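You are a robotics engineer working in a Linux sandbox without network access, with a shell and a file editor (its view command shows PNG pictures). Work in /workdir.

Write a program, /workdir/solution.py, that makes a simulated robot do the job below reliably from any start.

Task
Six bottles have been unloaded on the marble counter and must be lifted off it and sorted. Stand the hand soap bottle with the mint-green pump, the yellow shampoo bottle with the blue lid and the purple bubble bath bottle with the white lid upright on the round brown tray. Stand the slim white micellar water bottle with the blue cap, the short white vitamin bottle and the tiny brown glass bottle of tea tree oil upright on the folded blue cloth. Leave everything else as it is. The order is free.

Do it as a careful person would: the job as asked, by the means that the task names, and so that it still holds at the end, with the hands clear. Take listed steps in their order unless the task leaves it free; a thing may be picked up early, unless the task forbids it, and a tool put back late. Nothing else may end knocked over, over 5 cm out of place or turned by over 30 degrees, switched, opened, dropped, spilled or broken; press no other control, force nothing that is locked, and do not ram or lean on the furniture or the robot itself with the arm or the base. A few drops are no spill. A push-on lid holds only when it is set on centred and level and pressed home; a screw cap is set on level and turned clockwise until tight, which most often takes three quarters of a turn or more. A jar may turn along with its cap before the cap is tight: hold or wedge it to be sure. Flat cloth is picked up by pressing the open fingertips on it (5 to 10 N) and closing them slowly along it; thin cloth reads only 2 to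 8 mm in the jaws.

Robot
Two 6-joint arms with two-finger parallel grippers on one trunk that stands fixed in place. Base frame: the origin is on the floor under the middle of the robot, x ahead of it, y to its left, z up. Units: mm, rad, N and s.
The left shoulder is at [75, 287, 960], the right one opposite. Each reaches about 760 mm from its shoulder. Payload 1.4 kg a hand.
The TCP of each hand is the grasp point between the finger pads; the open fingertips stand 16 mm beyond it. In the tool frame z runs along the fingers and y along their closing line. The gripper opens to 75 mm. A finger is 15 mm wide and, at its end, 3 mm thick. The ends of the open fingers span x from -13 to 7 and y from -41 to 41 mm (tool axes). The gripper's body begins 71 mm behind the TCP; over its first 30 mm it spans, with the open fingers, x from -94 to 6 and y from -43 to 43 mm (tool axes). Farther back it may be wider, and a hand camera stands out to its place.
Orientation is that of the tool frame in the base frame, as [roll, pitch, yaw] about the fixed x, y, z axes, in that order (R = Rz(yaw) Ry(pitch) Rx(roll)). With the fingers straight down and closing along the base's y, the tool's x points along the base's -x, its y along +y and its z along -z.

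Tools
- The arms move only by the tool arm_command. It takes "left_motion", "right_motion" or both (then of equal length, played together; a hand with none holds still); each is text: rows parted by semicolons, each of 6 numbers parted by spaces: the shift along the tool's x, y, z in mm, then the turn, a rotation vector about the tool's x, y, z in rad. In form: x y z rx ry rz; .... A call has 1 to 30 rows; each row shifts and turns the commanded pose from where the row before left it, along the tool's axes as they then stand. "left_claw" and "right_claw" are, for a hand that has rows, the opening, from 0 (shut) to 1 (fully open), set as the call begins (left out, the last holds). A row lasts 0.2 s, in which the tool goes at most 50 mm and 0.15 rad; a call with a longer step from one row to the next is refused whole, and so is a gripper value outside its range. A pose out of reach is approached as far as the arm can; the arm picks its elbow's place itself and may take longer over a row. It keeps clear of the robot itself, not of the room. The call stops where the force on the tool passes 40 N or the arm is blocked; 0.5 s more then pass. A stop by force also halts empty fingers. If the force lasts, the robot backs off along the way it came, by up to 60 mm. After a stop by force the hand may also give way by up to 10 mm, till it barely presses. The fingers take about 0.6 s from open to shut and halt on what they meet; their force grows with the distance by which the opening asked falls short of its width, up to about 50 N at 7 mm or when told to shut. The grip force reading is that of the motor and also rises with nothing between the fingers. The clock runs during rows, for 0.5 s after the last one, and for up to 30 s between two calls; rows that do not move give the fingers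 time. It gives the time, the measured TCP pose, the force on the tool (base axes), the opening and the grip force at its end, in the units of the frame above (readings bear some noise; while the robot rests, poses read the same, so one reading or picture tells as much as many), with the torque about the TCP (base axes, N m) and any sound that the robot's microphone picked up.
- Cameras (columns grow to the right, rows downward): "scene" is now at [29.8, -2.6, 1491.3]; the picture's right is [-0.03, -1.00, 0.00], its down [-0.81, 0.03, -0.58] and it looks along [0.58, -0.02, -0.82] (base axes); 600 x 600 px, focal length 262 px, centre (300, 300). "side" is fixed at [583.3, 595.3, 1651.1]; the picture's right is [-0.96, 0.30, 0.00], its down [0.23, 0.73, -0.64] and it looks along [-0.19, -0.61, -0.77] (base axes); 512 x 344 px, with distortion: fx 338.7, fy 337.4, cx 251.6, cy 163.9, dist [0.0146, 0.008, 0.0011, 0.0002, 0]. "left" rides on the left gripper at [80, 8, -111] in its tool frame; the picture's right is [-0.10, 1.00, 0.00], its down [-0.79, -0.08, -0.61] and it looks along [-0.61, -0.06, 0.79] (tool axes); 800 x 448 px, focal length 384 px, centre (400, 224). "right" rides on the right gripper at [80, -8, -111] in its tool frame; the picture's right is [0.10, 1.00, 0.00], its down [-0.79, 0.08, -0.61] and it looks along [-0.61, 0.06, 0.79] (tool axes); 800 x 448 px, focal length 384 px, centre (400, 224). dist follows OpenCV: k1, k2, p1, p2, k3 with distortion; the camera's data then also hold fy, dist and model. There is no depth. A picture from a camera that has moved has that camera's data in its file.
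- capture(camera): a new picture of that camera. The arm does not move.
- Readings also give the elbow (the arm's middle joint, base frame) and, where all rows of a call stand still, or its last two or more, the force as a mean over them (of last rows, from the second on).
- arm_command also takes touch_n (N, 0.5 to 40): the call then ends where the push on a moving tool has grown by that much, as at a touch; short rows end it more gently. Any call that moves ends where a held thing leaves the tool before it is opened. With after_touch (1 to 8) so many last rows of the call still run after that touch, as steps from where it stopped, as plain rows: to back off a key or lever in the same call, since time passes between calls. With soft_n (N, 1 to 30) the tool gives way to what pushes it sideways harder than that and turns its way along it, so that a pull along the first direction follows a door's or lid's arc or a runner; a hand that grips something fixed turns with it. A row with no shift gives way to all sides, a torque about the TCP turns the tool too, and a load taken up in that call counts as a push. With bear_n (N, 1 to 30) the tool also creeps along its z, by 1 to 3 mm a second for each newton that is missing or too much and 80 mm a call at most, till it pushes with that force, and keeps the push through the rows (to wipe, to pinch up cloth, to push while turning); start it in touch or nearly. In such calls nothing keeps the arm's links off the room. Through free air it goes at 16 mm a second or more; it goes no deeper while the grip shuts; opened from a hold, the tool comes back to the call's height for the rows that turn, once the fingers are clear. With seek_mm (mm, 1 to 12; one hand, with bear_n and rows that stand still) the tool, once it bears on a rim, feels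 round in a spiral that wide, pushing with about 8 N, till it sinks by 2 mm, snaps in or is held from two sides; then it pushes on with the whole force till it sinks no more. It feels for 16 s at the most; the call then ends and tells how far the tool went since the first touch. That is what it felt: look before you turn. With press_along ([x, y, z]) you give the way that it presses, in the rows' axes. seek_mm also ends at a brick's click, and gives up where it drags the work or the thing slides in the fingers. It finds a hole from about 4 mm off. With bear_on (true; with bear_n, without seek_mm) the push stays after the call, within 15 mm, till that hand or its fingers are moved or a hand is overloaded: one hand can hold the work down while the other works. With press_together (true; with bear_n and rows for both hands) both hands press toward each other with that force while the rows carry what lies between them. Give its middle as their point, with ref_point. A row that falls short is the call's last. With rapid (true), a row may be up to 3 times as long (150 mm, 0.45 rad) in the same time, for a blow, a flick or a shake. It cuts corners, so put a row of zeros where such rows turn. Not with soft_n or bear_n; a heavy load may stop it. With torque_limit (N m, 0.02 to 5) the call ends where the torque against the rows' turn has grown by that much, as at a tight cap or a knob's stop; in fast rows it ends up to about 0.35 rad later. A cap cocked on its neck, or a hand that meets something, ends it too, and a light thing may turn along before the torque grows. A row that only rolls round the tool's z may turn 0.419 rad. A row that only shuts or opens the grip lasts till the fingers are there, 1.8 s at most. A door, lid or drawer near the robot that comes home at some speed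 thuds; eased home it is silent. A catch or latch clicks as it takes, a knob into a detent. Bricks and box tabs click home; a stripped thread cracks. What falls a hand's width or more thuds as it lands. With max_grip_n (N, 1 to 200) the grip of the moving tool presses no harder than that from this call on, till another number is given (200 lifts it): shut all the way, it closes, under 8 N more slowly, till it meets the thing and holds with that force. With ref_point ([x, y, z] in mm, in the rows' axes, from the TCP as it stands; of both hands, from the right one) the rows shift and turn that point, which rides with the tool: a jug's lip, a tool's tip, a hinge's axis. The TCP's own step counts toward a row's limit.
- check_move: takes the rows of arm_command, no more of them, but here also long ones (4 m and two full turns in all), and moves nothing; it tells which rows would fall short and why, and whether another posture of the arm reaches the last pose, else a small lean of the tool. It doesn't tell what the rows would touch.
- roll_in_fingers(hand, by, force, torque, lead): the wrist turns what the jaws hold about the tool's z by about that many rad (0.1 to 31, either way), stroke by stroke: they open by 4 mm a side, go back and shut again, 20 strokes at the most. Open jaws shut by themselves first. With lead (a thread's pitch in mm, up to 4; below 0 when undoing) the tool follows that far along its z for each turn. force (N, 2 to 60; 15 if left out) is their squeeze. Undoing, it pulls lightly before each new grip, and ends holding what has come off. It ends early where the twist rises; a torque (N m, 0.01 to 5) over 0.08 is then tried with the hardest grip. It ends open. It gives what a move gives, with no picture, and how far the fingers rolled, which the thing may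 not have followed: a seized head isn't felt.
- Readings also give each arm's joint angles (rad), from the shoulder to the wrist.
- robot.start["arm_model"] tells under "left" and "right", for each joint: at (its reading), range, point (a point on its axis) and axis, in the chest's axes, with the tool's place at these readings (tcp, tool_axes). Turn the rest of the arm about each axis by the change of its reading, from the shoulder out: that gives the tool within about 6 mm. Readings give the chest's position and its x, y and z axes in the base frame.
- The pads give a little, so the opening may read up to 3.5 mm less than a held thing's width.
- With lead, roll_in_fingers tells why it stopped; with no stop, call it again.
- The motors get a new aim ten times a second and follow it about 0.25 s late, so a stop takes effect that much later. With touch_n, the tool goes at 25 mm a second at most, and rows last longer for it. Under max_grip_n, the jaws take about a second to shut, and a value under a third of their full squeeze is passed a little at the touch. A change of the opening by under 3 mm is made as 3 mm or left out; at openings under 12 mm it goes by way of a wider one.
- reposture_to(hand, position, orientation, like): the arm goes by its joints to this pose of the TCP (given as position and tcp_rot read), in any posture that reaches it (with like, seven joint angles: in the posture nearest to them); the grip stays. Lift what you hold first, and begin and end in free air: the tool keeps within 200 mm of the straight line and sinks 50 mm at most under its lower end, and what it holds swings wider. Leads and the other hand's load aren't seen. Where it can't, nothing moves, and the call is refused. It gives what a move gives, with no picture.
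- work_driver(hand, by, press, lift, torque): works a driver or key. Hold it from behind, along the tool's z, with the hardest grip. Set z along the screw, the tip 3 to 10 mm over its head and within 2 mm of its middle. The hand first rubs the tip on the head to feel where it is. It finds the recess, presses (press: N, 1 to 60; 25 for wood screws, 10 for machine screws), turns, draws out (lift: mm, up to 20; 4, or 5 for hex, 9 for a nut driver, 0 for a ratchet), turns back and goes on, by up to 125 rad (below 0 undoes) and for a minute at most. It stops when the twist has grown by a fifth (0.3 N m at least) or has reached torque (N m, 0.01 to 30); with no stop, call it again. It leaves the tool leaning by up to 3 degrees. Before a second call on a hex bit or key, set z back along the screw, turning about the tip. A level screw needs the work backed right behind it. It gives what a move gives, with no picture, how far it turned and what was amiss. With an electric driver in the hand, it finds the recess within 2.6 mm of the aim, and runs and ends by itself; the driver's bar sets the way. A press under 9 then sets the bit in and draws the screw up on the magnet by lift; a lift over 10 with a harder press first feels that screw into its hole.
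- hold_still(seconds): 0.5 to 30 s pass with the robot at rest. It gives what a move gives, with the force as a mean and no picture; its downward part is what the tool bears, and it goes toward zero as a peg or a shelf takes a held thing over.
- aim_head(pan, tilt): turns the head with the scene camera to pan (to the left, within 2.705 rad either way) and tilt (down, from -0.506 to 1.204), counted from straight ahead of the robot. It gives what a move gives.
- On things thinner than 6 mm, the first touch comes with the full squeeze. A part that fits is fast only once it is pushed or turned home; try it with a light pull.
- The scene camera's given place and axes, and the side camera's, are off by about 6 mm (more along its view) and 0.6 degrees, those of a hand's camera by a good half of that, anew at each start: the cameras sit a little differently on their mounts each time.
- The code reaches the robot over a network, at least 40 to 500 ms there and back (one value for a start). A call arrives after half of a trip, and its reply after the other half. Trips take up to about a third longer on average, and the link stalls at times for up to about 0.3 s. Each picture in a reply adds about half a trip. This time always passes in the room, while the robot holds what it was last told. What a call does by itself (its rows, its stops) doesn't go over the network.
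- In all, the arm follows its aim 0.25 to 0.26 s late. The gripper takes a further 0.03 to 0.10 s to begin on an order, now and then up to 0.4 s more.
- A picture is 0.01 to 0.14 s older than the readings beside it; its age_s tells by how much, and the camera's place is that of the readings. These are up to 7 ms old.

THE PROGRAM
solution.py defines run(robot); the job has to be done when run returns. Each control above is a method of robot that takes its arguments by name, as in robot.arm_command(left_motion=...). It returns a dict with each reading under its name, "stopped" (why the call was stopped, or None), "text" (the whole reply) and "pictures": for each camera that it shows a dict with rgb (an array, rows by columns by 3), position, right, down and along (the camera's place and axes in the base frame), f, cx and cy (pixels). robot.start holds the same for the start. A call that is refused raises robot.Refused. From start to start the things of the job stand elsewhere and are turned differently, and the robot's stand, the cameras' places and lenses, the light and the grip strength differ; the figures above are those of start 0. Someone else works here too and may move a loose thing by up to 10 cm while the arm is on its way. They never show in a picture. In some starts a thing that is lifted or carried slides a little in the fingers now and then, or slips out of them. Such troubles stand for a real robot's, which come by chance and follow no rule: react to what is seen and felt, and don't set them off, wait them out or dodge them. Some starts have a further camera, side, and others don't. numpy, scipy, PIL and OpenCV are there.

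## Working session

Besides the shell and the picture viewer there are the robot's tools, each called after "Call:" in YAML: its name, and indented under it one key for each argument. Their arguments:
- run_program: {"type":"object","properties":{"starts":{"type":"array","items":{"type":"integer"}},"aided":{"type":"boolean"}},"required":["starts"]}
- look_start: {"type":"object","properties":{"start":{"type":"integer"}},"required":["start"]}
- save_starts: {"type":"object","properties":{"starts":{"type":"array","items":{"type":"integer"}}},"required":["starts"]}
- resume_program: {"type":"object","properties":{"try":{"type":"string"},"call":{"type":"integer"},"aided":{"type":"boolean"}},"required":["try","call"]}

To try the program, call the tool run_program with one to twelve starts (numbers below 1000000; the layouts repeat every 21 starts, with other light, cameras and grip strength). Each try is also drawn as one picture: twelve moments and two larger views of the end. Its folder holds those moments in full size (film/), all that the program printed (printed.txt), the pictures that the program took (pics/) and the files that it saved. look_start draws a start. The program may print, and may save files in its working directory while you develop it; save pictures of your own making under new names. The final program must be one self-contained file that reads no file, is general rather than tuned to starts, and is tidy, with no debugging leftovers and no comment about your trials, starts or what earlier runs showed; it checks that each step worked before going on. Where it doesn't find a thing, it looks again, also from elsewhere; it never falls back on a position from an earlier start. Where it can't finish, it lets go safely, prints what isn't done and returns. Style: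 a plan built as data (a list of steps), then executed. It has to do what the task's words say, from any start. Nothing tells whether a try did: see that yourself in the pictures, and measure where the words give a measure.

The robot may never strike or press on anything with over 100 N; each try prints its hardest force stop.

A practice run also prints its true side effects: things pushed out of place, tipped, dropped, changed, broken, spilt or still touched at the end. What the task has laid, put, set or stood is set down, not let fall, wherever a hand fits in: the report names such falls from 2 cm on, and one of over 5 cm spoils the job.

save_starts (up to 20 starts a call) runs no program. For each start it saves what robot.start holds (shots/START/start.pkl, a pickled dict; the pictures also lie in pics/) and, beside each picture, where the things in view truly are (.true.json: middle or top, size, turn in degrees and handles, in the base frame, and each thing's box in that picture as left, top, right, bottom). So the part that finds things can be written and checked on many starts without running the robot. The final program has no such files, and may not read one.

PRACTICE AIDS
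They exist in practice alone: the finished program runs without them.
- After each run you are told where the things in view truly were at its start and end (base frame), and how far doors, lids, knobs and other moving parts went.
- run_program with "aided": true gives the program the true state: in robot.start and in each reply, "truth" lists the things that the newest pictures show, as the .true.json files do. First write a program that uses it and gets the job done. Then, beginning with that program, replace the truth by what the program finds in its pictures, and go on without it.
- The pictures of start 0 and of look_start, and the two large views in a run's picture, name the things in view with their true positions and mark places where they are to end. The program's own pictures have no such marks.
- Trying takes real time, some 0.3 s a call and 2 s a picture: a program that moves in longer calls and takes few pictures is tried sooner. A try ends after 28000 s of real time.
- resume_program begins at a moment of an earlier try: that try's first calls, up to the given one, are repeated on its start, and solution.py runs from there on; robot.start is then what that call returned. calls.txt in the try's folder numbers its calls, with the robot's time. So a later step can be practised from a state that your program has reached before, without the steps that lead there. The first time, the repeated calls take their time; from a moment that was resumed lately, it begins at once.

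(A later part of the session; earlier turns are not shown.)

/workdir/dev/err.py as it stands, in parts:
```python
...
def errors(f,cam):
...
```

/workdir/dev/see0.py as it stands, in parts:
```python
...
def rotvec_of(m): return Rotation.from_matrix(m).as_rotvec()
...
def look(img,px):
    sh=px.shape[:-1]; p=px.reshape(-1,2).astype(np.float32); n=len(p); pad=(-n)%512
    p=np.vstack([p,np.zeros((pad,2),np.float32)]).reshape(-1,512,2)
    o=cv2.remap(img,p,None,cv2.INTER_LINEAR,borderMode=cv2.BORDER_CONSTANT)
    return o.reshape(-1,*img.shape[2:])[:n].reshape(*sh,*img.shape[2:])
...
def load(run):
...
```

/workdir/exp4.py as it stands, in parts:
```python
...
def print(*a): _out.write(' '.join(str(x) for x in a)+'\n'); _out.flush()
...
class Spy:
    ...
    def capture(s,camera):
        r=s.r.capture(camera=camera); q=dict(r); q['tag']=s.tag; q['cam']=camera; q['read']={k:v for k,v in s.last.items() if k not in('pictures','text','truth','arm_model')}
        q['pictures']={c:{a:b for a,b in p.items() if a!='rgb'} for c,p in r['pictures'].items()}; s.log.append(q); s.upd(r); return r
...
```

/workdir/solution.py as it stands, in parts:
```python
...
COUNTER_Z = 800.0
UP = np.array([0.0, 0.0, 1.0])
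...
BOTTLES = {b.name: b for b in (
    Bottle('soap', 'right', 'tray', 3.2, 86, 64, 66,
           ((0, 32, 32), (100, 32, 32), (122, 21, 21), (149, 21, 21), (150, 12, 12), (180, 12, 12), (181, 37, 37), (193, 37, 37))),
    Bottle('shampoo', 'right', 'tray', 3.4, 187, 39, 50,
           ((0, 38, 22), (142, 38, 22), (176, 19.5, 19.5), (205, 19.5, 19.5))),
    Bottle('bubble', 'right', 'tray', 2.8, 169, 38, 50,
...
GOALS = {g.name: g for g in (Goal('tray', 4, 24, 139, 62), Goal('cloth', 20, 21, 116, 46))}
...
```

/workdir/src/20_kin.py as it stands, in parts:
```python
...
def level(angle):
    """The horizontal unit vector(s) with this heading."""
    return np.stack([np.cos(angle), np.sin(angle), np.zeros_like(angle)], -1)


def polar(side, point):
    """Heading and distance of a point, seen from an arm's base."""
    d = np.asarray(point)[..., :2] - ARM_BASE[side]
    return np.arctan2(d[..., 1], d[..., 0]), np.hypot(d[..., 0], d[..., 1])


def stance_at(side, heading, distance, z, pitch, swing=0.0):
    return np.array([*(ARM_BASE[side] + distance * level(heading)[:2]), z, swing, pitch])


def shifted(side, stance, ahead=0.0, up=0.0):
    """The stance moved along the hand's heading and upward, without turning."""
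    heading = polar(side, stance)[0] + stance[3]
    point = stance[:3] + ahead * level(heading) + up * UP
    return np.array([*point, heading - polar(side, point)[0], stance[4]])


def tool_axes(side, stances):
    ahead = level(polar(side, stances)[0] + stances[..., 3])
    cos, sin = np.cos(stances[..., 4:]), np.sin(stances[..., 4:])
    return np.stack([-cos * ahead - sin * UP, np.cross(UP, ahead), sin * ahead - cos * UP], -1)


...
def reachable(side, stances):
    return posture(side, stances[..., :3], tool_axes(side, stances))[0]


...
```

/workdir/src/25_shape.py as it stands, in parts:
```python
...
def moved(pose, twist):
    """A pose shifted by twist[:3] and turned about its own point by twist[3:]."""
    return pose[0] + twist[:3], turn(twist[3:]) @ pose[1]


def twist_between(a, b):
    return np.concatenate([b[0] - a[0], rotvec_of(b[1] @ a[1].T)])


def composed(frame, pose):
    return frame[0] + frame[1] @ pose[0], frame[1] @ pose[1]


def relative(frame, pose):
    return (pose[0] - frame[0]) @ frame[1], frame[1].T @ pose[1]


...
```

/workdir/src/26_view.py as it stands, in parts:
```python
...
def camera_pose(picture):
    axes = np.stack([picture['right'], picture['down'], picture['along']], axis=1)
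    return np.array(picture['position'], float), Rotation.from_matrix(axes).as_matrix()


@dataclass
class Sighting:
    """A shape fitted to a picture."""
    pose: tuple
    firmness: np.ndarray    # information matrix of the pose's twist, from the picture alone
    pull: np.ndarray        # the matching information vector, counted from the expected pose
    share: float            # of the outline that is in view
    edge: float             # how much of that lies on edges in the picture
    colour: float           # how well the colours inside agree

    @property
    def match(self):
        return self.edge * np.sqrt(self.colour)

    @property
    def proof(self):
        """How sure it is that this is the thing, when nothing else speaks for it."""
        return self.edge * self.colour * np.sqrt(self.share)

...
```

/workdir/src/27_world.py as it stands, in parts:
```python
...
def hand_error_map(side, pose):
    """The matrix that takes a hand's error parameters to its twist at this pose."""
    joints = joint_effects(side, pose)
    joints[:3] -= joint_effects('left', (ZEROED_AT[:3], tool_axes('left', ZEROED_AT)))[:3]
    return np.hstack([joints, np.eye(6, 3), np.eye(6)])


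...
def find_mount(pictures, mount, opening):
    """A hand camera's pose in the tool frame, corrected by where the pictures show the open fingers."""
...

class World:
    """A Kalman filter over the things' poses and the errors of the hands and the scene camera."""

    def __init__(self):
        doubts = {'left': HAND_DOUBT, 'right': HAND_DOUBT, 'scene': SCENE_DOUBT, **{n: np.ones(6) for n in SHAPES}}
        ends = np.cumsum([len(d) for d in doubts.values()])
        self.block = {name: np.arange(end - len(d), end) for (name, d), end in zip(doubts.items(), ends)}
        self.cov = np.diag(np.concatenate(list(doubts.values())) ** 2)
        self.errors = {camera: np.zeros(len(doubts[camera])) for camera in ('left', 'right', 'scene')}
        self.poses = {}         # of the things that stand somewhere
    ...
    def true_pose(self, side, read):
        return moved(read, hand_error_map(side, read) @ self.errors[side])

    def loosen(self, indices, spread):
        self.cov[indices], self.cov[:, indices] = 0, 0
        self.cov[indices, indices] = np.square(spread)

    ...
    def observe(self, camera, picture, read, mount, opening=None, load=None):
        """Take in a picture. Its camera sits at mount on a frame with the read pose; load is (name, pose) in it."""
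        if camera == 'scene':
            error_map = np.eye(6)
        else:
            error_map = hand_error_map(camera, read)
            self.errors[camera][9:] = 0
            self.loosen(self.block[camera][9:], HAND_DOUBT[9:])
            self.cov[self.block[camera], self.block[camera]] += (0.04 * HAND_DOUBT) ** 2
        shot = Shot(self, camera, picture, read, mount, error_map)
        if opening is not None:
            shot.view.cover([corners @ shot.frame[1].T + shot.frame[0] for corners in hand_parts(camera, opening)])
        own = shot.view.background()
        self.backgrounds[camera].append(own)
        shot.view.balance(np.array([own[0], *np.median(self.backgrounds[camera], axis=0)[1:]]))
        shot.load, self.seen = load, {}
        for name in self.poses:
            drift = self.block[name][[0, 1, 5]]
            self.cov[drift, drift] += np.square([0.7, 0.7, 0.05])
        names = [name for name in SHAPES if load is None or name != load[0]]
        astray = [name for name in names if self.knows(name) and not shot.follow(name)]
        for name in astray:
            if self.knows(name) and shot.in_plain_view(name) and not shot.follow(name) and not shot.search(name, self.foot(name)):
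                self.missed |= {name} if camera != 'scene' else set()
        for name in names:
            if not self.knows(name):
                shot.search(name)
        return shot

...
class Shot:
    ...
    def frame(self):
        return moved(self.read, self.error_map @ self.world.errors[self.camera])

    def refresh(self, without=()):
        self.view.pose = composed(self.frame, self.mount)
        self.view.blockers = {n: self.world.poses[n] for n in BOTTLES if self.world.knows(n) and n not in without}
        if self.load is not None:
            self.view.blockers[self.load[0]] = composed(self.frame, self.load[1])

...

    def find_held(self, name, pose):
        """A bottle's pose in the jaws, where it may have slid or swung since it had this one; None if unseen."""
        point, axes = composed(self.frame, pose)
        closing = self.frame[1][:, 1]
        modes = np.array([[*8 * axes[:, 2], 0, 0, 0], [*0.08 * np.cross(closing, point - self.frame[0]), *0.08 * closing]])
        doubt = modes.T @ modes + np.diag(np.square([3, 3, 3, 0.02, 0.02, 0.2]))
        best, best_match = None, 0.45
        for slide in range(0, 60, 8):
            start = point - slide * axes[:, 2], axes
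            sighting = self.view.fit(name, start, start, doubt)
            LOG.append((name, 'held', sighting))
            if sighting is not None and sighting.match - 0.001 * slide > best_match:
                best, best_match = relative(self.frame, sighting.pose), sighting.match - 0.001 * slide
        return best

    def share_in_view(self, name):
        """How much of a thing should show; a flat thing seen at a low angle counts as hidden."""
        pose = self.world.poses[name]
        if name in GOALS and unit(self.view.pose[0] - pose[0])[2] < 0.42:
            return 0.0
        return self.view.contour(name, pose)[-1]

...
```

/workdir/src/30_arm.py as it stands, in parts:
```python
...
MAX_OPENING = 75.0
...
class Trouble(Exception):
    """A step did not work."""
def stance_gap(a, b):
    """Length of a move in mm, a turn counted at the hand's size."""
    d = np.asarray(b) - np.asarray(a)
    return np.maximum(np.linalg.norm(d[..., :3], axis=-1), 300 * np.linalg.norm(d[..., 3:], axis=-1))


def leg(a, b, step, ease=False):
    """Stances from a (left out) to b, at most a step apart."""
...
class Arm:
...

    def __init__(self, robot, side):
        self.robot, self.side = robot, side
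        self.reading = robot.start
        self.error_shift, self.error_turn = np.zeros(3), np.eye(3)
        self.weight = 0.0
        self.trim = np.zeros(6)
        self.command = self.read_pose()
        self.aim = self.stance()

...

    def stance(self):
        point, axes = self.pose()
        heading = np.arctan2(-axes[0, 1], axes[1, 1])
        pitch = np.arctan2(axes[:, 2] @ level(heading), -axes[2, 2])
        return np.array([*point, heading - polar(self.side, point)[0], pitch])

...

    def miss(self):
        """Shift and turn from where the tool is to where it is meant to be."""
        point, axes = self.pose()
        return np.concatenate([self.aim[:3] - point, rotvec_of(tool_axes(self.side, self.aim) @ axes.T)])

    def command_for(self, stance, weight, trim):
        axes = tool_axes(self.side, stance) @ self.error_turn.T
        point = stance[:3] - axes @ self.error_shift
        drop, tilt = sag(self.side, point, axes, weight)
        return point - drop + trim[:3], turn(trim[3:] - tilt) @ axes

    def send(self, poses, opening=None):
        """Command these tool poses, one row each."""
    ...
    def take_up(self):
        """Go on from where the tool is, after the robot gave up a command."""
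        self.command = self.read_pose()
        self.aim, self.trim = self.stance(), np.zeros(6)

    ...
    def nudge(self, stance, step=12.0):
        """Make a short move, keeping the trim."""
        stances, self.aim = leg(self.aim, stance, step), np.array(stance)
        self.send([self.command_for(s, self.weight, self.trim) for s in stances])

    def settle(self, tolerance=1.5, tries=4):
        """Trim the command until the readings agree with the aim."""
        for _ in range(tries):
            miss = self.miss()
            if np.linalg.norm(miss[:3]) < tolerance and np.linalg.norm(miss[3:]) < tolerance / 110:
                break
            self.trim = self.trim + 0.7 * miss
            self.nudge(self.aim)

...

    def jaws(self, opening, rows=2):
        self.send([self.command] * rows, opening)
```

```bash
cd /workdir; python3 - <<'E'
import re
p='src/27_world.py'; s=open(p).read()
s=re.sub(r" *LOG.append\(.*\n","",s)
a=s.index("    def find_held("); b=s.index("    def share_in_view(")
s=s[:a]+'''    def find_slide(self, load):
        """How far a held bottle has slid down since it was gripped; None if it is not seen."""
        point, axes = composed(self.frame, load.pose)
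        doubt = np.diag(np.square([2, 2, 4, 0.015, 0.015, 0.2]))
        best, best_match = None, 0.42
        for slide in np.arange(-6.0, 60.0, 4.0):
            start = point - slide * axes[:, 2], axes
            sighting = self.view.fit(load.bottle.name, start, start, doubt)
            match = sighting.match - min(0.06, 0.01 * abs(slide - load.slide)) if sighting else 0
            if match > best_match:
                best, best_match = (point - sighting.pose[0]) @ axes[:, 2], match
        return best

'''+s[b:]
s=s.replace("""class World:
""",'''@dataclass
class Load:
    """A bottle in the jaws."""
    bottle: Bottle
    pose: tuple         # in the tool frame, as it was gripped
    slide: float = 0.0

    @property
    def pose_now(self):
        return self.pose[0] - self.slide * self.pose[1][:, 2], self.pose[1]

    @property
    def grip_z(self):
        return -self.pose_now[0] @ self.pose[1][:, 2]


class World:
''')
s=s.replace("load is (name, pose) in it.","load is held in it.")
s=s.replace("""        shot.load, self.seen = load, {}
""","""        shot.load, self.seen = load, {}
        slide = shot.find_slide(load) if load else None
        if slide is not None:
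            load.slide = slide
""")
s=s.replace("if load is None or name != load[0]]","if load is None or name != load.bottle.name]")
s=s.replace("self.view.blockers[self.load[0]] = composed(self.frame, self.load[1])","self.view.blockers[self.load.bottle.name] = composed(self.frame, self.load.pose_now)")
open(p,'w').write(s)

p='src/25_shape.py'; s=open(p).read()
s=s.replace("""def relative(frame, pose):""","""def inverse(pose):
    return -pose[0] @ pose[1], pose[1].T


def relative(frame, pose):""").replace("return (pose[0] - frame[0]) @ frame[1], frame[1].T @ pose[1]","return composed(inverse(frame), pose)")
open(p,'w').write(s)

p='src/30_arm.py'; s=open(p).read()
a=s.index("    def __init__(self, robot, side):"); b=s.index("    def stance(self):")
s=s[:a]+'''    def __init__(self, robot, side, world):
        self.robot, self.side, self.world = robot, side, world
        self.reading = robot.start
        self.load, self.weight = None, 0.0
        self.take_up()
        self.finger_pictures = [robot.start['pictures'][side]]
        self.mount = self.drawn_mount = relative(self.command, camera_pose(self.finger_pictures[0]))

    def read_pose(self):
        return (np.array(self.reading[f'{self.side}_position'], float),
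                Rotation.from_euler('xyz', self.reading[f'{self.side}_tcp_rot']).as_matrix())

    def pose(self):
        return self.world.true_pose(self.side, self.read_pose())

'''+s[b:]
s=s.replace("""        axes = tool_axes(self.side, stance) @ self.error_turn.T
        point = stance[:3] - axes @ self.error_shift
""","""        point, axes = self.world.read_pose(self.side, (stance[:3], tool_axes(self.side, stance)))
""")
s=s.replace("""    def miss(self):
        \"\"\"Shift and turn from where the tool is to where it is meant to be.\"\"\"
        point, axes = self.pose()
        return np.concatenate([self.aim[:3] - point, rotvec_of(tool_axes(self.side, self.aim) @ axes.T)])
""",'''    def look(self):
        """Take a picture with the hand's camera and tell the world model."""
        picture = self.robot.capture(camera=self.side)['pictures'][self.side]
        if len(self.finger_pictures) < 5 and self.opening > MAX_OPENING - 1:
            self.finger_pictures.append(picture)
            self.mount = find_mount(self.finger_pictures, self.drawn_mount, self.opening)
        read = composed(camera_pose(picture), inverse(self.drawn_mount))
        self.world.observe(self.side, picture, read, self.mount, self.opening, self.load)
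''')
s=s.replace("miss = self.miss()","miss = twist_between(self.pose(), (self.aim[:3], tool_axes(self.side, self.aim)))")
s=s.replace("""    def jaws(self, opening, rows=2):
        self.send([self.command] * rows, opening)
""",'''    def jaws(self, opening, rows=2):
        self.send([self.command] * rows, opening)

    def touch_down(self, floor):
        """Lower the load in short steps until the hand stops sinking."""
        contact, heights = floor + self.load.grip_z, [self.stance()[2]]
        while heights[-1] > contact - 25 and len(heights) < 40:
            self.nudge(self.aim - [0, 0, np.clip((heights[-1] - contact) / 2, 3, 10), 0, 0])
            heights.append(self.stance()[2])
            resting = len(heights) > 3 and heights[-3] - heights[-1] < 1 and heights[-1] < contact + 4
            if resting or len(heights) > 5 and heights[-5] - heights[-1] < 1.5:
                self.aim, self.trim = self.stance() - [0, 0, 2, 0, 0], np.zeros(6)
                return
        raise Trouble('the bottle met nothing to stand on')
''')
open(p,'w').write(s)

p='src/27_world.py'; s=open(p).read()
s=s.replace("""    def loosen(self""","""    def read_pose(self, side, true):
        read = true
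        for _ in range(3):
            read = moved(true, -hand_error_map(side, read) @ self.errors[side])
        return read

    def loosen(self""")
open(p,'w').write(s)
E
cat > src/40_plan.py <<'E'
# --------------------------------------------------------------------------
# Free space and the planning of transfers
# --------------------------------------------------------------------------

CLEAR, TIGHT = 22.0, 2.0    # wanted and least gap to anything
CARRY_Z = 42.0              # of a carried bottle's foot above the counter
STANDOFF = 72.0             # of the hand from a bottle before it closes in
BENCH_X, BENCH_Z, WALL_Y = 165.0, 900.0, -560.0
PARK = {'left': stance_at('left', 0.65, 290, 1072, np.radians(22)),
        'right': stance_at('right', -0.1, 240, 1072, np.radians(22))}


def hand_balls(opening):
    """The hand and wrist as balls [x, y, z, radius] in the tool frame."""
    finger = [(2, 13, 2), (-7, 13, 2), (1, 0, 3), (-14, 0, 3), (0, -15, 5), (-22, -15, 5), (-2, -32, 7),
              (-32, -32, 7), (-4, -55, 11), (-30, -55, 11), (-58, -58, 10), (-86, -64, 9)]
    balls = [(x, s * (opening / 2 + r), z, r) for s in (-1, 1) for x, z, r in finger]
    balls += [(x, y, -84, 14) for x in (-8, -32, -56, -80) for y in (-36, -12, 12, 36)]
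    balls += [(-44, 0, z, 34) for z in (-115, -140, -165, -190, -215, -240)]
    balls += [(x, 0, -124, 10) for x in (0, 16, 32, 48, 64)]
    balls += [(89, y, -122, 19) for y in (-9, 9)]
    return np.array(balls, float)


def bottle_posts(bottle, foot):
    """A standing bottle as upright cylinders [x, y, top, radius]."""
    posts = [(*foot[:2], foot[2] + bottle.height, bottle.spout)] if bottle.spout else []
    for low, high in reversed(list(zip(bottle.profile, bottle.profile[1:]))):
        if not posts or max(low[1], high[1]) > posts[-1][3]:
            posts.append((*foot[:2], foot[2] + high[0], max(low[1], high[1])))
    return posts


def gap_to_posts(points, radii, posts):
    """For each row of balls, the least gap to any post."""
    beside = np.linalg.norm(points[..., None, :2] - posts[:, :2], axis=-1) - posts[:, 3]
    above = points[..., None, 2] - posts[:, 2]
    gap = np.where((beside > 0) & (above > 0), np.hypot(beside, above), np.maximum(beside, above))
    return (gap.min(-1, initial=1e3) - radii).min(-1)


def dense(path):
    return np.concatenate([path[:1]] + [leg(a, b, 15.0) for a, b in zip(path, path[1:])])


def lengths_along(path):
    return np.concatenate([[0], np.cumsum(stance_gap(path[:-1], path[1:]))])


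def split(path, length):
    """A path cut in two at this length along it."""
    lengths = lengths_along(path)
    cut = np.array([np.interp(length, lengths, column) for column in np.transpose(path)])
    count = np.searchsorted(lengths, length)
    return [*path[:count], cut], [cut, *path[count:]]


class Room:
    """What a hand must keep clear of, given the feet of the bottles and goals."""

    def __init__(self, feet, without=None):
        self.tall = np.reshape([post for name, foot in feet.items() if name in BOTTLES and name != without
                                for post in bottle_posts(BOTTLES[name], foot)], (-1, 4))
        self.low = np.reshape([(*foot[:2], COUNTER_Z + GOALS[name].height, GOALS[name].radius)
                               for name, foot in feet.items() if name in GOALS], (-1, 4))

    def gaps(self, side, stances, opening, bottle):
        """For each stance, the least gap of the hand and of the bottle that it may carry."""
        balls = hand_balls(opening)
        points = stances[:, None, :3] + np.einsum('nij,mj->nmi', tool_axes(side, stances), balls[:, :3])
        radii = balls[:, 3]
        bench = np.maximum(points[..., 0] - BENCH_X, points[..., 2] - BENCH_Z)
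        below = (np.minimum(points[..., 2] - COUNTER_Z, bench) - radii).min(-1)
        wall = np.maximum((points[..., 1] - WALL_Y - radii).min(-1), 6)
        gaps = [gap_to_posts(points, radii, self.tall), 2 * gap_to_posts(points, radii, self.low), 2 * below, wall]
        if bottle is not None:
            beside = np.linalg.norm(stances[:, None, :2] - self.tall[:, :2], axis=-1) - self.tall[:, 3] - bottle.radius
            above = stances[:, None, 2] - bottle.grip_z - self.tall[:, 2] - 12
            gaps.append(np.maximum(beside, above).min(-1, initial=1e3))
        return np.min(gaps, axis=0)

    def gap(self, side, path, opening=MAX_OPENING, bottle=None):
        """The least gap along a path; negative where it hits something or leaves the arm's reach."""
        stances = dense(path)
        return self.gaps(side, stances, opening, bottle).min() if reachable(side, stances).all() else -np.inf

    def margin(self, side, path, opening=MAX_OPENING, bottle=None):
        """Like gap, but a path is excused for being tight where its ends are."""
        stances = dense(path)
        lengths = lengths_along(stances)
        if not (reachable(side, stances) | (lengths < 40)).all():
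            return -np.inf
        gaps = self.gaps(side, stances, opening, bottle)
        due = np.minimum(gaps[0] + 0.15 * lengths, max(gaps[-1], TIGHT) + 0.15 * (lengths[-1] - lengths)) - 2
        return np.where(gaps < due, gaps, CLEAR).min(initial=CLEAR)

    def route(self, side, start, end, opening=MAX_OPENING, bottle=None):
        """The shortest clear way among a set of detours: (margin, path)."""
        def cost(path):
            climb = max(s[2] for s in path) - max(start[2], end[2])
            return lengths_along(path)[-1] + (20 * climb if bottle else 0)

        best, best_merit = (-np.inf, [start, end]), -np.inf
        for path in sorted((level_detours if bottle else high_detours)(side, start, end), key=cost):
            if CLEAR - cost(path) / 150 <= best_merit:
                break
            margin = self.margin(side, path, opening, bottle)
            merit = margin - cost(path) / 150 - (100 if margin < TIGHT else 0)
            if merit > best_merit:
                best, best_merit = (margin, path), merit
        return best


def level_detours(side, start, end):
    """Paths for a loaded hand: straight, round by way of another distance, or the same higher up."""
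    (heading_a, far_a), (heading_b, far_b) = polar(side, start), polar(side, end)
    yield [start, end]
    for rise, far in itertools.product((0, 70, 125, 190), np.arange(290, max(far_a, far_b) + 1, 45)):
        a = stance_at(side, heading_a, far, start[2] + rise, start[4], start[3])
        b = stance_at(side, heading_b, far, end[2] + rise, end[4], end[3])
        ends = [[s + [0, 0, rise, 0, 0]] if rise else [] for s in (start, end)]
        middles = [[a, b], [a], [b]]
        middles += [[stance_at(side, h, far, a[2], a[4])] for h in (heading_b - 0.25, heading_b + 0.25)]
        for middle in middles:
            yield [start, *ends[0], *middle, *ends[1], end]


def high_detours(side, start, end):
    """Paths for an empty hand, which may draw back and rise at either end."""
    def ways_out(stance):
        yield []
        for back, top in itertools.product((0, 50, 110, 190), (0, 970, 1030, 1085)):
            if top > stance[2] + 10 or back and not top:
                yield [shifted(side, stance, -back, max(0, top - stance[2]))]
        for back in (0, 50, 110):
            above = stance_at(side, polar(side, stance)[0], min(polar(side, stance)[1] - back, 420), 1075, stance[4])
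            yield [shifted(side, stance, -back), above]

    for first, last in itertools.product(ways_out(start), ways_out(end)):
        yield [start, *first, *last[::-1], end]


def overlook(side, point, aside=0.0):
    """A stance above all bottles from which the hand's camera sees this point."""
    heading, distance = polar(side, point)
    return stance_at(side, heading + aside, np.clip(distance - 190, 240, 370), 1072, np.radians(22), -aside / 2)


def holding(bottle, foot, swing, pitch):
    return np.array([*foot[:2], foot[2] + bottle.grip_z, swing, pitch])


def carrying(bottle, stance):
    return np.array([*stance[:2], COUNTER_Z + CARRY_Z + bottle.grip_z, *stance[3:]])


def facing(bottle, grasp):
    return shifted(bottle.side, grasp, -STANDOFF, 22)


def leaving(bottle, place):
    return shifted(bottle.side, place, -bottle.radius - 40, 14)


def release_opening(bottle):
    return min(MAX_OPENING, bottle.grip_width + 20)


def grasp_gap(room, bottle, grasp):
    return room.gap(bottle.side, [facing(bottle, grasp), grasp, carrying(bottle, grasp)])


def place_gap(room, bottle, place):
    return room.gap(bottle.side, [carrying(bottle, place), place, leaving(bottle, place)], release_opening(bottle))


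def best_stance(gap_of, room, bottle, foot, pitch):
    """The stance at a bottle that heads most nearly straight out and leaves a clear gap: (gap, stance)."""
    best, best_merit = (-np.inf, holding(bottle, foot, 0.0, pitch)), -np.inf
    for swing in np.radians([0, 10, -10, 20, -20, 30, -30, 42, -42]):
        if CLEAR - 14 * abs(swing) <= best_merit:
            break
        stance = holding(bottle, foot, swing, pitch)
        gap = min(gap_of(room, bottle, stance), CLEAR)
        if gap - 14 * abs(swing) > best_merit:
            best, best_merit = (gap, stance), gap - 14 * abs(swing)
    return best


def standing_places(bottle, feet):
    """Free places on a bottle's goal, as offsets from its middle: those at the back while there are any."""
    goal = GOALS[bottle.goal]
    heading = polar(bottle.side, feet[goal.name])[0]

    def is_free(offset):
        return all(np.linalg.norm((feet[goal.name] + offset - feet[name])[:2]) > bottle.radius + other.radius + 8
                   for name, other in BOTTLES.items() if name in feet and other is not bottle)

    for angles in ([60, -60], [180], range(0, 360, 30)):
        offsets = [goal.spread * level(heading + angle) + goal.floor * UP for angle in np.radians(angles)]
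        if any(map(is_free, offsets)):
            return list(filter(is_free, offsets))
    return []


@dataclass
class Transfer:
    """How one bottle gets from where it stands to its place."""
    bottle: Bottle
    grasp: np.ndarray
    offset: np.ndarray      # of its place from the goal's middle
    merit: float


def plan_transfer(bottle, feet):
    """The transfer with the widest gaps; None if there is no clear one."""
    side, room, best = bottle.side, Room(feet, bottle.name), None
    for rank, offset in enumerate(standing_places(bottle, feet)):
        spot = feet[bottle.goal] + offset
        pitches = [pitch for pitch in np.radians(np.arange(bottle.min_pitch, 83, 2)) if all(
            reachable(side, shifted(side, carrying(bottle, holding(bottle, foot, 0, pitch)), 10, 12))
            for foot in (spot, feet[bottle.name]))]
        for extra, pitch in enumerate(pitches[:13:4]):
            gap_a, grasp = best_stance(grasp_gap, room, bottle, feet[bottle.name], pitch)
            gap_b, place = best_stance(place_gap, room, bottle, spot, pitch)
            cost = 2 * extra + 0.5 * rank + 8 * (abs(grasp[3]) + abs(place[3]))
            if min(gap_a, gap_b) < TIGHT or best and min(gap_a, gap_b) - cost <= best.merit:
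                continue
            gap_c, path = room.route(side, carrying(bottle, grasp), carrying(bottle, place), bottle.grip_width, bottle)
            cost += 25 * (max(s[2] for s in path) > path[0][2] + 1)
            if gap_c >= TIGHT and (best is None or min(gap_a, gap_b, gap_c) - cost > best.merit):
                best = Transfer(bottle, grasp, offset, min(gap_a, gap_b, gap_c) - cost)
    return best


def plan_order(bottles, feet):
    """The bottles that can be moved, each at the turn when its way is clearest."""
    feet, order, waiting = dict(feet), [], list(bottles)

    def merit(transfer):
        bottle = transfer.bottle
        same_arm = bool(order) and order[-1].side == bottle.side
        return transfer.merit - polar(bottle.side, feet[bottle.name])[1] / 100 + 3 * same_arm

    while transfers := list(filter(None, (plan_transfer(bottle, feet) for bottle in waiting))):
        chosen = max(transfers, key=merit)
        feet[chosen.bottle.name] = feet[chosen.bottle.goal] + chosen.offset
        order.append(chosen.bottle)
        waiting.remove(chosen.bottle)
    return order


E
cat > t_plan.py <<'E'
import json,glob,time,sys
for f in sorted(glob.glob('/workdir/src/[0-4]*.py')): exec(compile(open(f).read(),f,'exec'))
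TN={'soap':'hand soap bottle','shampoo':'junior shampoo bottle','bubble':'bubble bath bottle','micellar':'micellar water bottle','vitamin':'pill bottle','oil':'oil dropper bottle','tray':'round tray','cloth':'folded cleaning cloth'}
def layout(s):
    th={}
    for f in glob.glob(f'shots/{s}/pics/*.true.json'):
        for t in json.load(open(f))['things']: th[t['name']]=t
    return {n:np.array([*th[v].get('centre',th[v].get('top'))[:2],800.]) for n,v in TN.items()}
def check(F,label):
    t0=time.time(); order=plan_order(BOTTLES.values(),F); t1=time.time()-t0; out=[]; aim=dict(PARK)
    for b in order:
        tr=plan_transfer(b,F); side=b.side; room=Room(F,b.name); ov=overlook(side,F[b.name])
        m0,p0=Room(F).route(side,aim[side],ov); m1,p1=Room(F).route(side,ov,facing(b,tr.grasp))
        gp,place=best_stance(place_gap,room,b,F[b.goal]+tr.offset,tr.grasp[4]); m2,p2=room.route(side,carrying(b,tr.grasp),carrying(b,place),b.grip_width,b)
        out.append('%s p%.0f s%.0f/%.0f g%.0f/%.0f m%.0f/%.0f/%.0f n%d%d%d%s'%(b.name[:3],*np.degrees([tr.grasp[4],tr.grasp[3],place[3]]),grasp_gap(room,b,tr.grasp).clip(0,22),gp,m0,m1,m2,len(p0),len(p1),len(p2),' HIGH' if max(s[2] for s in p2)>p2[0][2]+1 else ''))
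        F[b.name]=F[b.goal]+tr.offset; aim[side]=leaving(b,place)
    print(label,'%.1f %.1f'%(t1,time.time()-t0-t1),'' if len(order)==6 else 'SHORT',' | '.join(out),flush=True)
if __name__=='__main__':
    for s in range(21): check(layout(s),s)
E
export OMP_NUM_THREADS=1; python3 t_plan.py
```

```text
0 1.9 0.3  bub p54 s0/0 g22/22 m22/22/22 n222 | sha p56 s0/0 g22/22 m22/22/22 n223 | soa p66 s0/0 g22/22 m22/22/22 n222 | vit p46 s0/0 g22/22 m22/22/22 n222 | oil p42 s0/10 g22/16 m22/22/22 n222 | mic p48 s0/0 g22/22 m22/22/22 n222
1 1.0 0.3  vit p46 s0/0 g22/22 m22/22/22 n232 | bub p52 s0/0 g22/22 m22/22/22 n222 | sha p54 s0/0 g22/22 m22/22/22 n223 | soa p66 s0/0 g22/22 m22/22/22 n222 | oil p44 s0/10 g22/16 m22/22/22 n222 | mic p48 s0/0 g22/22 m22/22/22 n222
2 1.5 0.4  sha p56 s0/0 g22/22 m22/22/22 n222 | bub p54 s0/0 g22/22 m22/22/22 n223 | soa p66 s0/0 g22/22 m22/22/22 n222 | mic p48 s0/0 g22/22 m22/22/22 n222 | oil p50 s20/30 g22/22 m22/22/22 n322 | vit p46 s-10/0 g22/22 m22/22/22 n222
3 1.3 0.4  vit p52 s0/0 g22/22 m22/22/22 n222 | bub p70 s0/0 g22/22 m22/22/22 n222 | sha p72 s0/0 g22/22 m22/22/22 n223 | soa p66 s0/0 g22/22 m22/22/22 n222 | oil p52 s0/10 g22/17 m22/22/22 n222 | mic p48 s0/0 g22/22 m22/22/22 n222
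4 5.1 0.7  bub p52 s0/0 g22/22 m22/22/22 n222 | sha p54 s0/0 g22/22 m22/22/22 n223 | soa p66 s0/0 g22/22 m22/22/22 n222 | vit p46 s0/20 g22/22 m22/22/22 n233 | mic p48 s0/0 g22/11 m22/22/22 n322 | oil p42 s0/0 g22/22 m22/22/22 n222
5 1.3 0.3  sha p60 s0/0 g22/22 m22/22/22 n222 | bub p58 s0/0 g22/22 m22/22/22 n223 | soa p66 s0/0 g22/22 m22/22/22 n222 | vit p46 s-10/0 g22/22 m22/22/22 n222 | oil p42 s0/10 g22/16 m22/22/22 n222 | mic p48 s0/0 g22/22 m22/22/22 n222
6 1.2 0.3  bub p54 s0/0 g22/22 m22/22/22 n222 | sha p56 s0/0 g22/22 m22/22/22 n223 | soa p66 s0/0 g22/22 m22/22/22 n222 | vit p46 s-10/0 g22/22 m22/22/22 n232 | oil p42 s0/10 g22/16 m22/22/22 n222 | mic p48 s0/0 g22/22 m22/22/22 n222
7 1.3 0.4  bub p52 s0/0 g22/22 m22/22/22 n222 | sha p54 s0/0 g22/22 m22/22/22 n223 | soa p66 s0/0 g22/22 m22/22/22 n222 | oil p44 s0/0 g22/22 m22/22/22 n222 | mic p48 s-20/0 g22/22 m22/22/22 n224 | vit p46 s-20/0 g22/22 m22/22/22 n232
8 3.9 0.6  sha p60 s0/0 g22/22 m22/22/22 n222 | bub p58 s0/0 g22/22 m22/22/22 n223 | soa p66 s0/0 g22/22 m22/22/22 n222 | mic p48 s0/0 g21/22 m22/21/22 n232 | oil p50 s42/42 g22/22 m22/22/15 n243 | vit p46 s0/0 g22/22 m22/22/22 n322
9 1.5 0.3  sha p68 s0/0 g22/22 m22/22/22 n222 | bub p66 s0/0 g22/22 m22/22/22 n223 | soa p66 s0/0 g22/22 m22/22/22 n222 | vit p48 s0/0 g22/22 m22/22/22 n222 | oil p48 s0/10 g22/16 m22/22/22 n222 | mic p48 s0/0 g22/22 m22/22/22 n222
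10 1.3 0.4  vit p60 s0/0 g22/22 m22/22/22 n222 | bub p64 s0/0 g22/22 m22/22/22 n222 | sha p66 s0/0 g22/22 m22/22/22 n223 | soa p66 s0/0 g22/22 m22/22/22 n222 | mic p60 s0/10 g22/14 m22/22/22 n323 | oil p42 s0/0 g22/22 m22/22/22 n222
11 1.5 0.3  bub p54 s0/0 g22/22 m22/22/22 n222 | sha p56 s0/0 g22/22 m22/22/22 n222 | soa p66 s0/0 g22/22 m22/22/22 n222 | vit p46 s0/0 g22/22 m22/22/22 n222 | oil p42 s0/10 g22/16 m22/22/22 n222 | mic p48 s0/0 g22/22 m22/22/22 n222
12 1.3 0.3  sha p56 s0/0 g22/22 m22/22/22 n222 | bub p54 s0/0 g22/22 m22/22/22 n223 | soa p66 s0/0 g22/22 m22/22/22 n222 | vit p46 s-10/0 g22/22 m22/22/22 n232 | oil p42 s0/10 g22/16 m22/22/22 n222 | mic p48 s0/0 g22/22 m22/22/22 n222
13 1.4 0.4  bub p58 s0/0 g22/22 m22/22/22 n222 | sha p60 s0/0 g22/22 m22/22/22 n223 | soa p66 s0/0 g22/22 m22/22/22 n222 | oil p42 s0/0 g22/22 m22/22/22 n222 | vit p46 s0/0 g22/19 m22/22/22 n323 | mic p48 s0/0 g22/22 m22/22/22 n222
14 2.5 0.4  bub p52 s0/0 g22/22 m22/22/22 n222 | sha p54 s0/0 g22/22 m22/22/22 n223 | soa p66 s0/0 g22/22 m22/22/22 n222 | oil p48 s0/10 g22/22 m22/22/22 n223 | mic p50 s-42/0 g21/22 m22/22/22 n322 | vit p46 s-20/0 g22/22 m22/22/22 n222
15 1.8 0.3  bub p54 s0/0 g22/22 m22/22/22 n222 | sha p56 s0/0 g22/22 m22/22/22 n223 | soa p66 s0/0 g22/22 m22/22/22 n222 | vit p46 s0/0 g22/22 m22/22/22 n222 | oil p42 s0/10 g22/16 m22/22/22 n222 | mic p48 s0/0 g22/22 m22/22/22 n222
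16 1.2 0.3  vit p54 s0/0 g22/22 m22/22/22 n222 | bub p66 s0/0 g22/22 m22/22/22 n222 | sha p68 s0/0 g22/22 m22/22/22 n223 | soa p66 s0/0 g22/22 m22/22/22 n222 | oil p54 s0/0 g22/15 m22/22/22 n222 | mic p48 s0/0 g22/22 m22/22/22 n222
17 1.2 0.3  sha p56 s0/0 g22/22 m22/22/22 n222 | bub p54 s0/0 g22/22 m22/22/22 n223 | soa p66 s0/0 g22/22 m22/22/22 n222 | vit p46 s0/0 g21/22 m22/22/22 n222 | oil p42 s0/10 g22/16 m22/22/22 n222 | mic p48 s0/0 g22/22 m22/22/22 n222
18 3.8 0.4  bub p54 s0/0 g22/22 m22/22/22 n222 | sha p56 s0/0 g22/22 m22/22/22 n223 | soa p66 s0/0 g22/22 m22/22/22 n222 | vit p46 s0/0 g22/22 m22/22/22 n222 | oil p42 s0/10 g22/16 m22/22/22 n322 | mic p48 s0/0 g22/22 m22/22/22 n222
19 1.3 0.3  sha p56 s0/0 g22/22 m22/22/22 n222 | bub p54 s0/0 g22/22 m22/22/22 n223 | soa p66 s0/0 g22/22 m22/22/22 n222 | vit p46 s0/0 g22/22 m22/22/22 n222 | oil p42 s0/10 g22/16 m22/22/22 n222 | mic p48 s0/0 g22/22 m22/22/22 n222
20 1.5 0.3  sha p66 s0/0 g22/22 m22/22/22 n222 | bub p64 s0/0 g22/22 m22/22/22 n223 | soa p66 s0/0 g22/22 m22/22/22 n222 | vit p54 s0/0 g22/22 m22/22/22 n222 | oil p52 s0/10 g22/17 m22/22/22 n222 | mic p48 s0/0 g22/22 m22/22/22 n222
```

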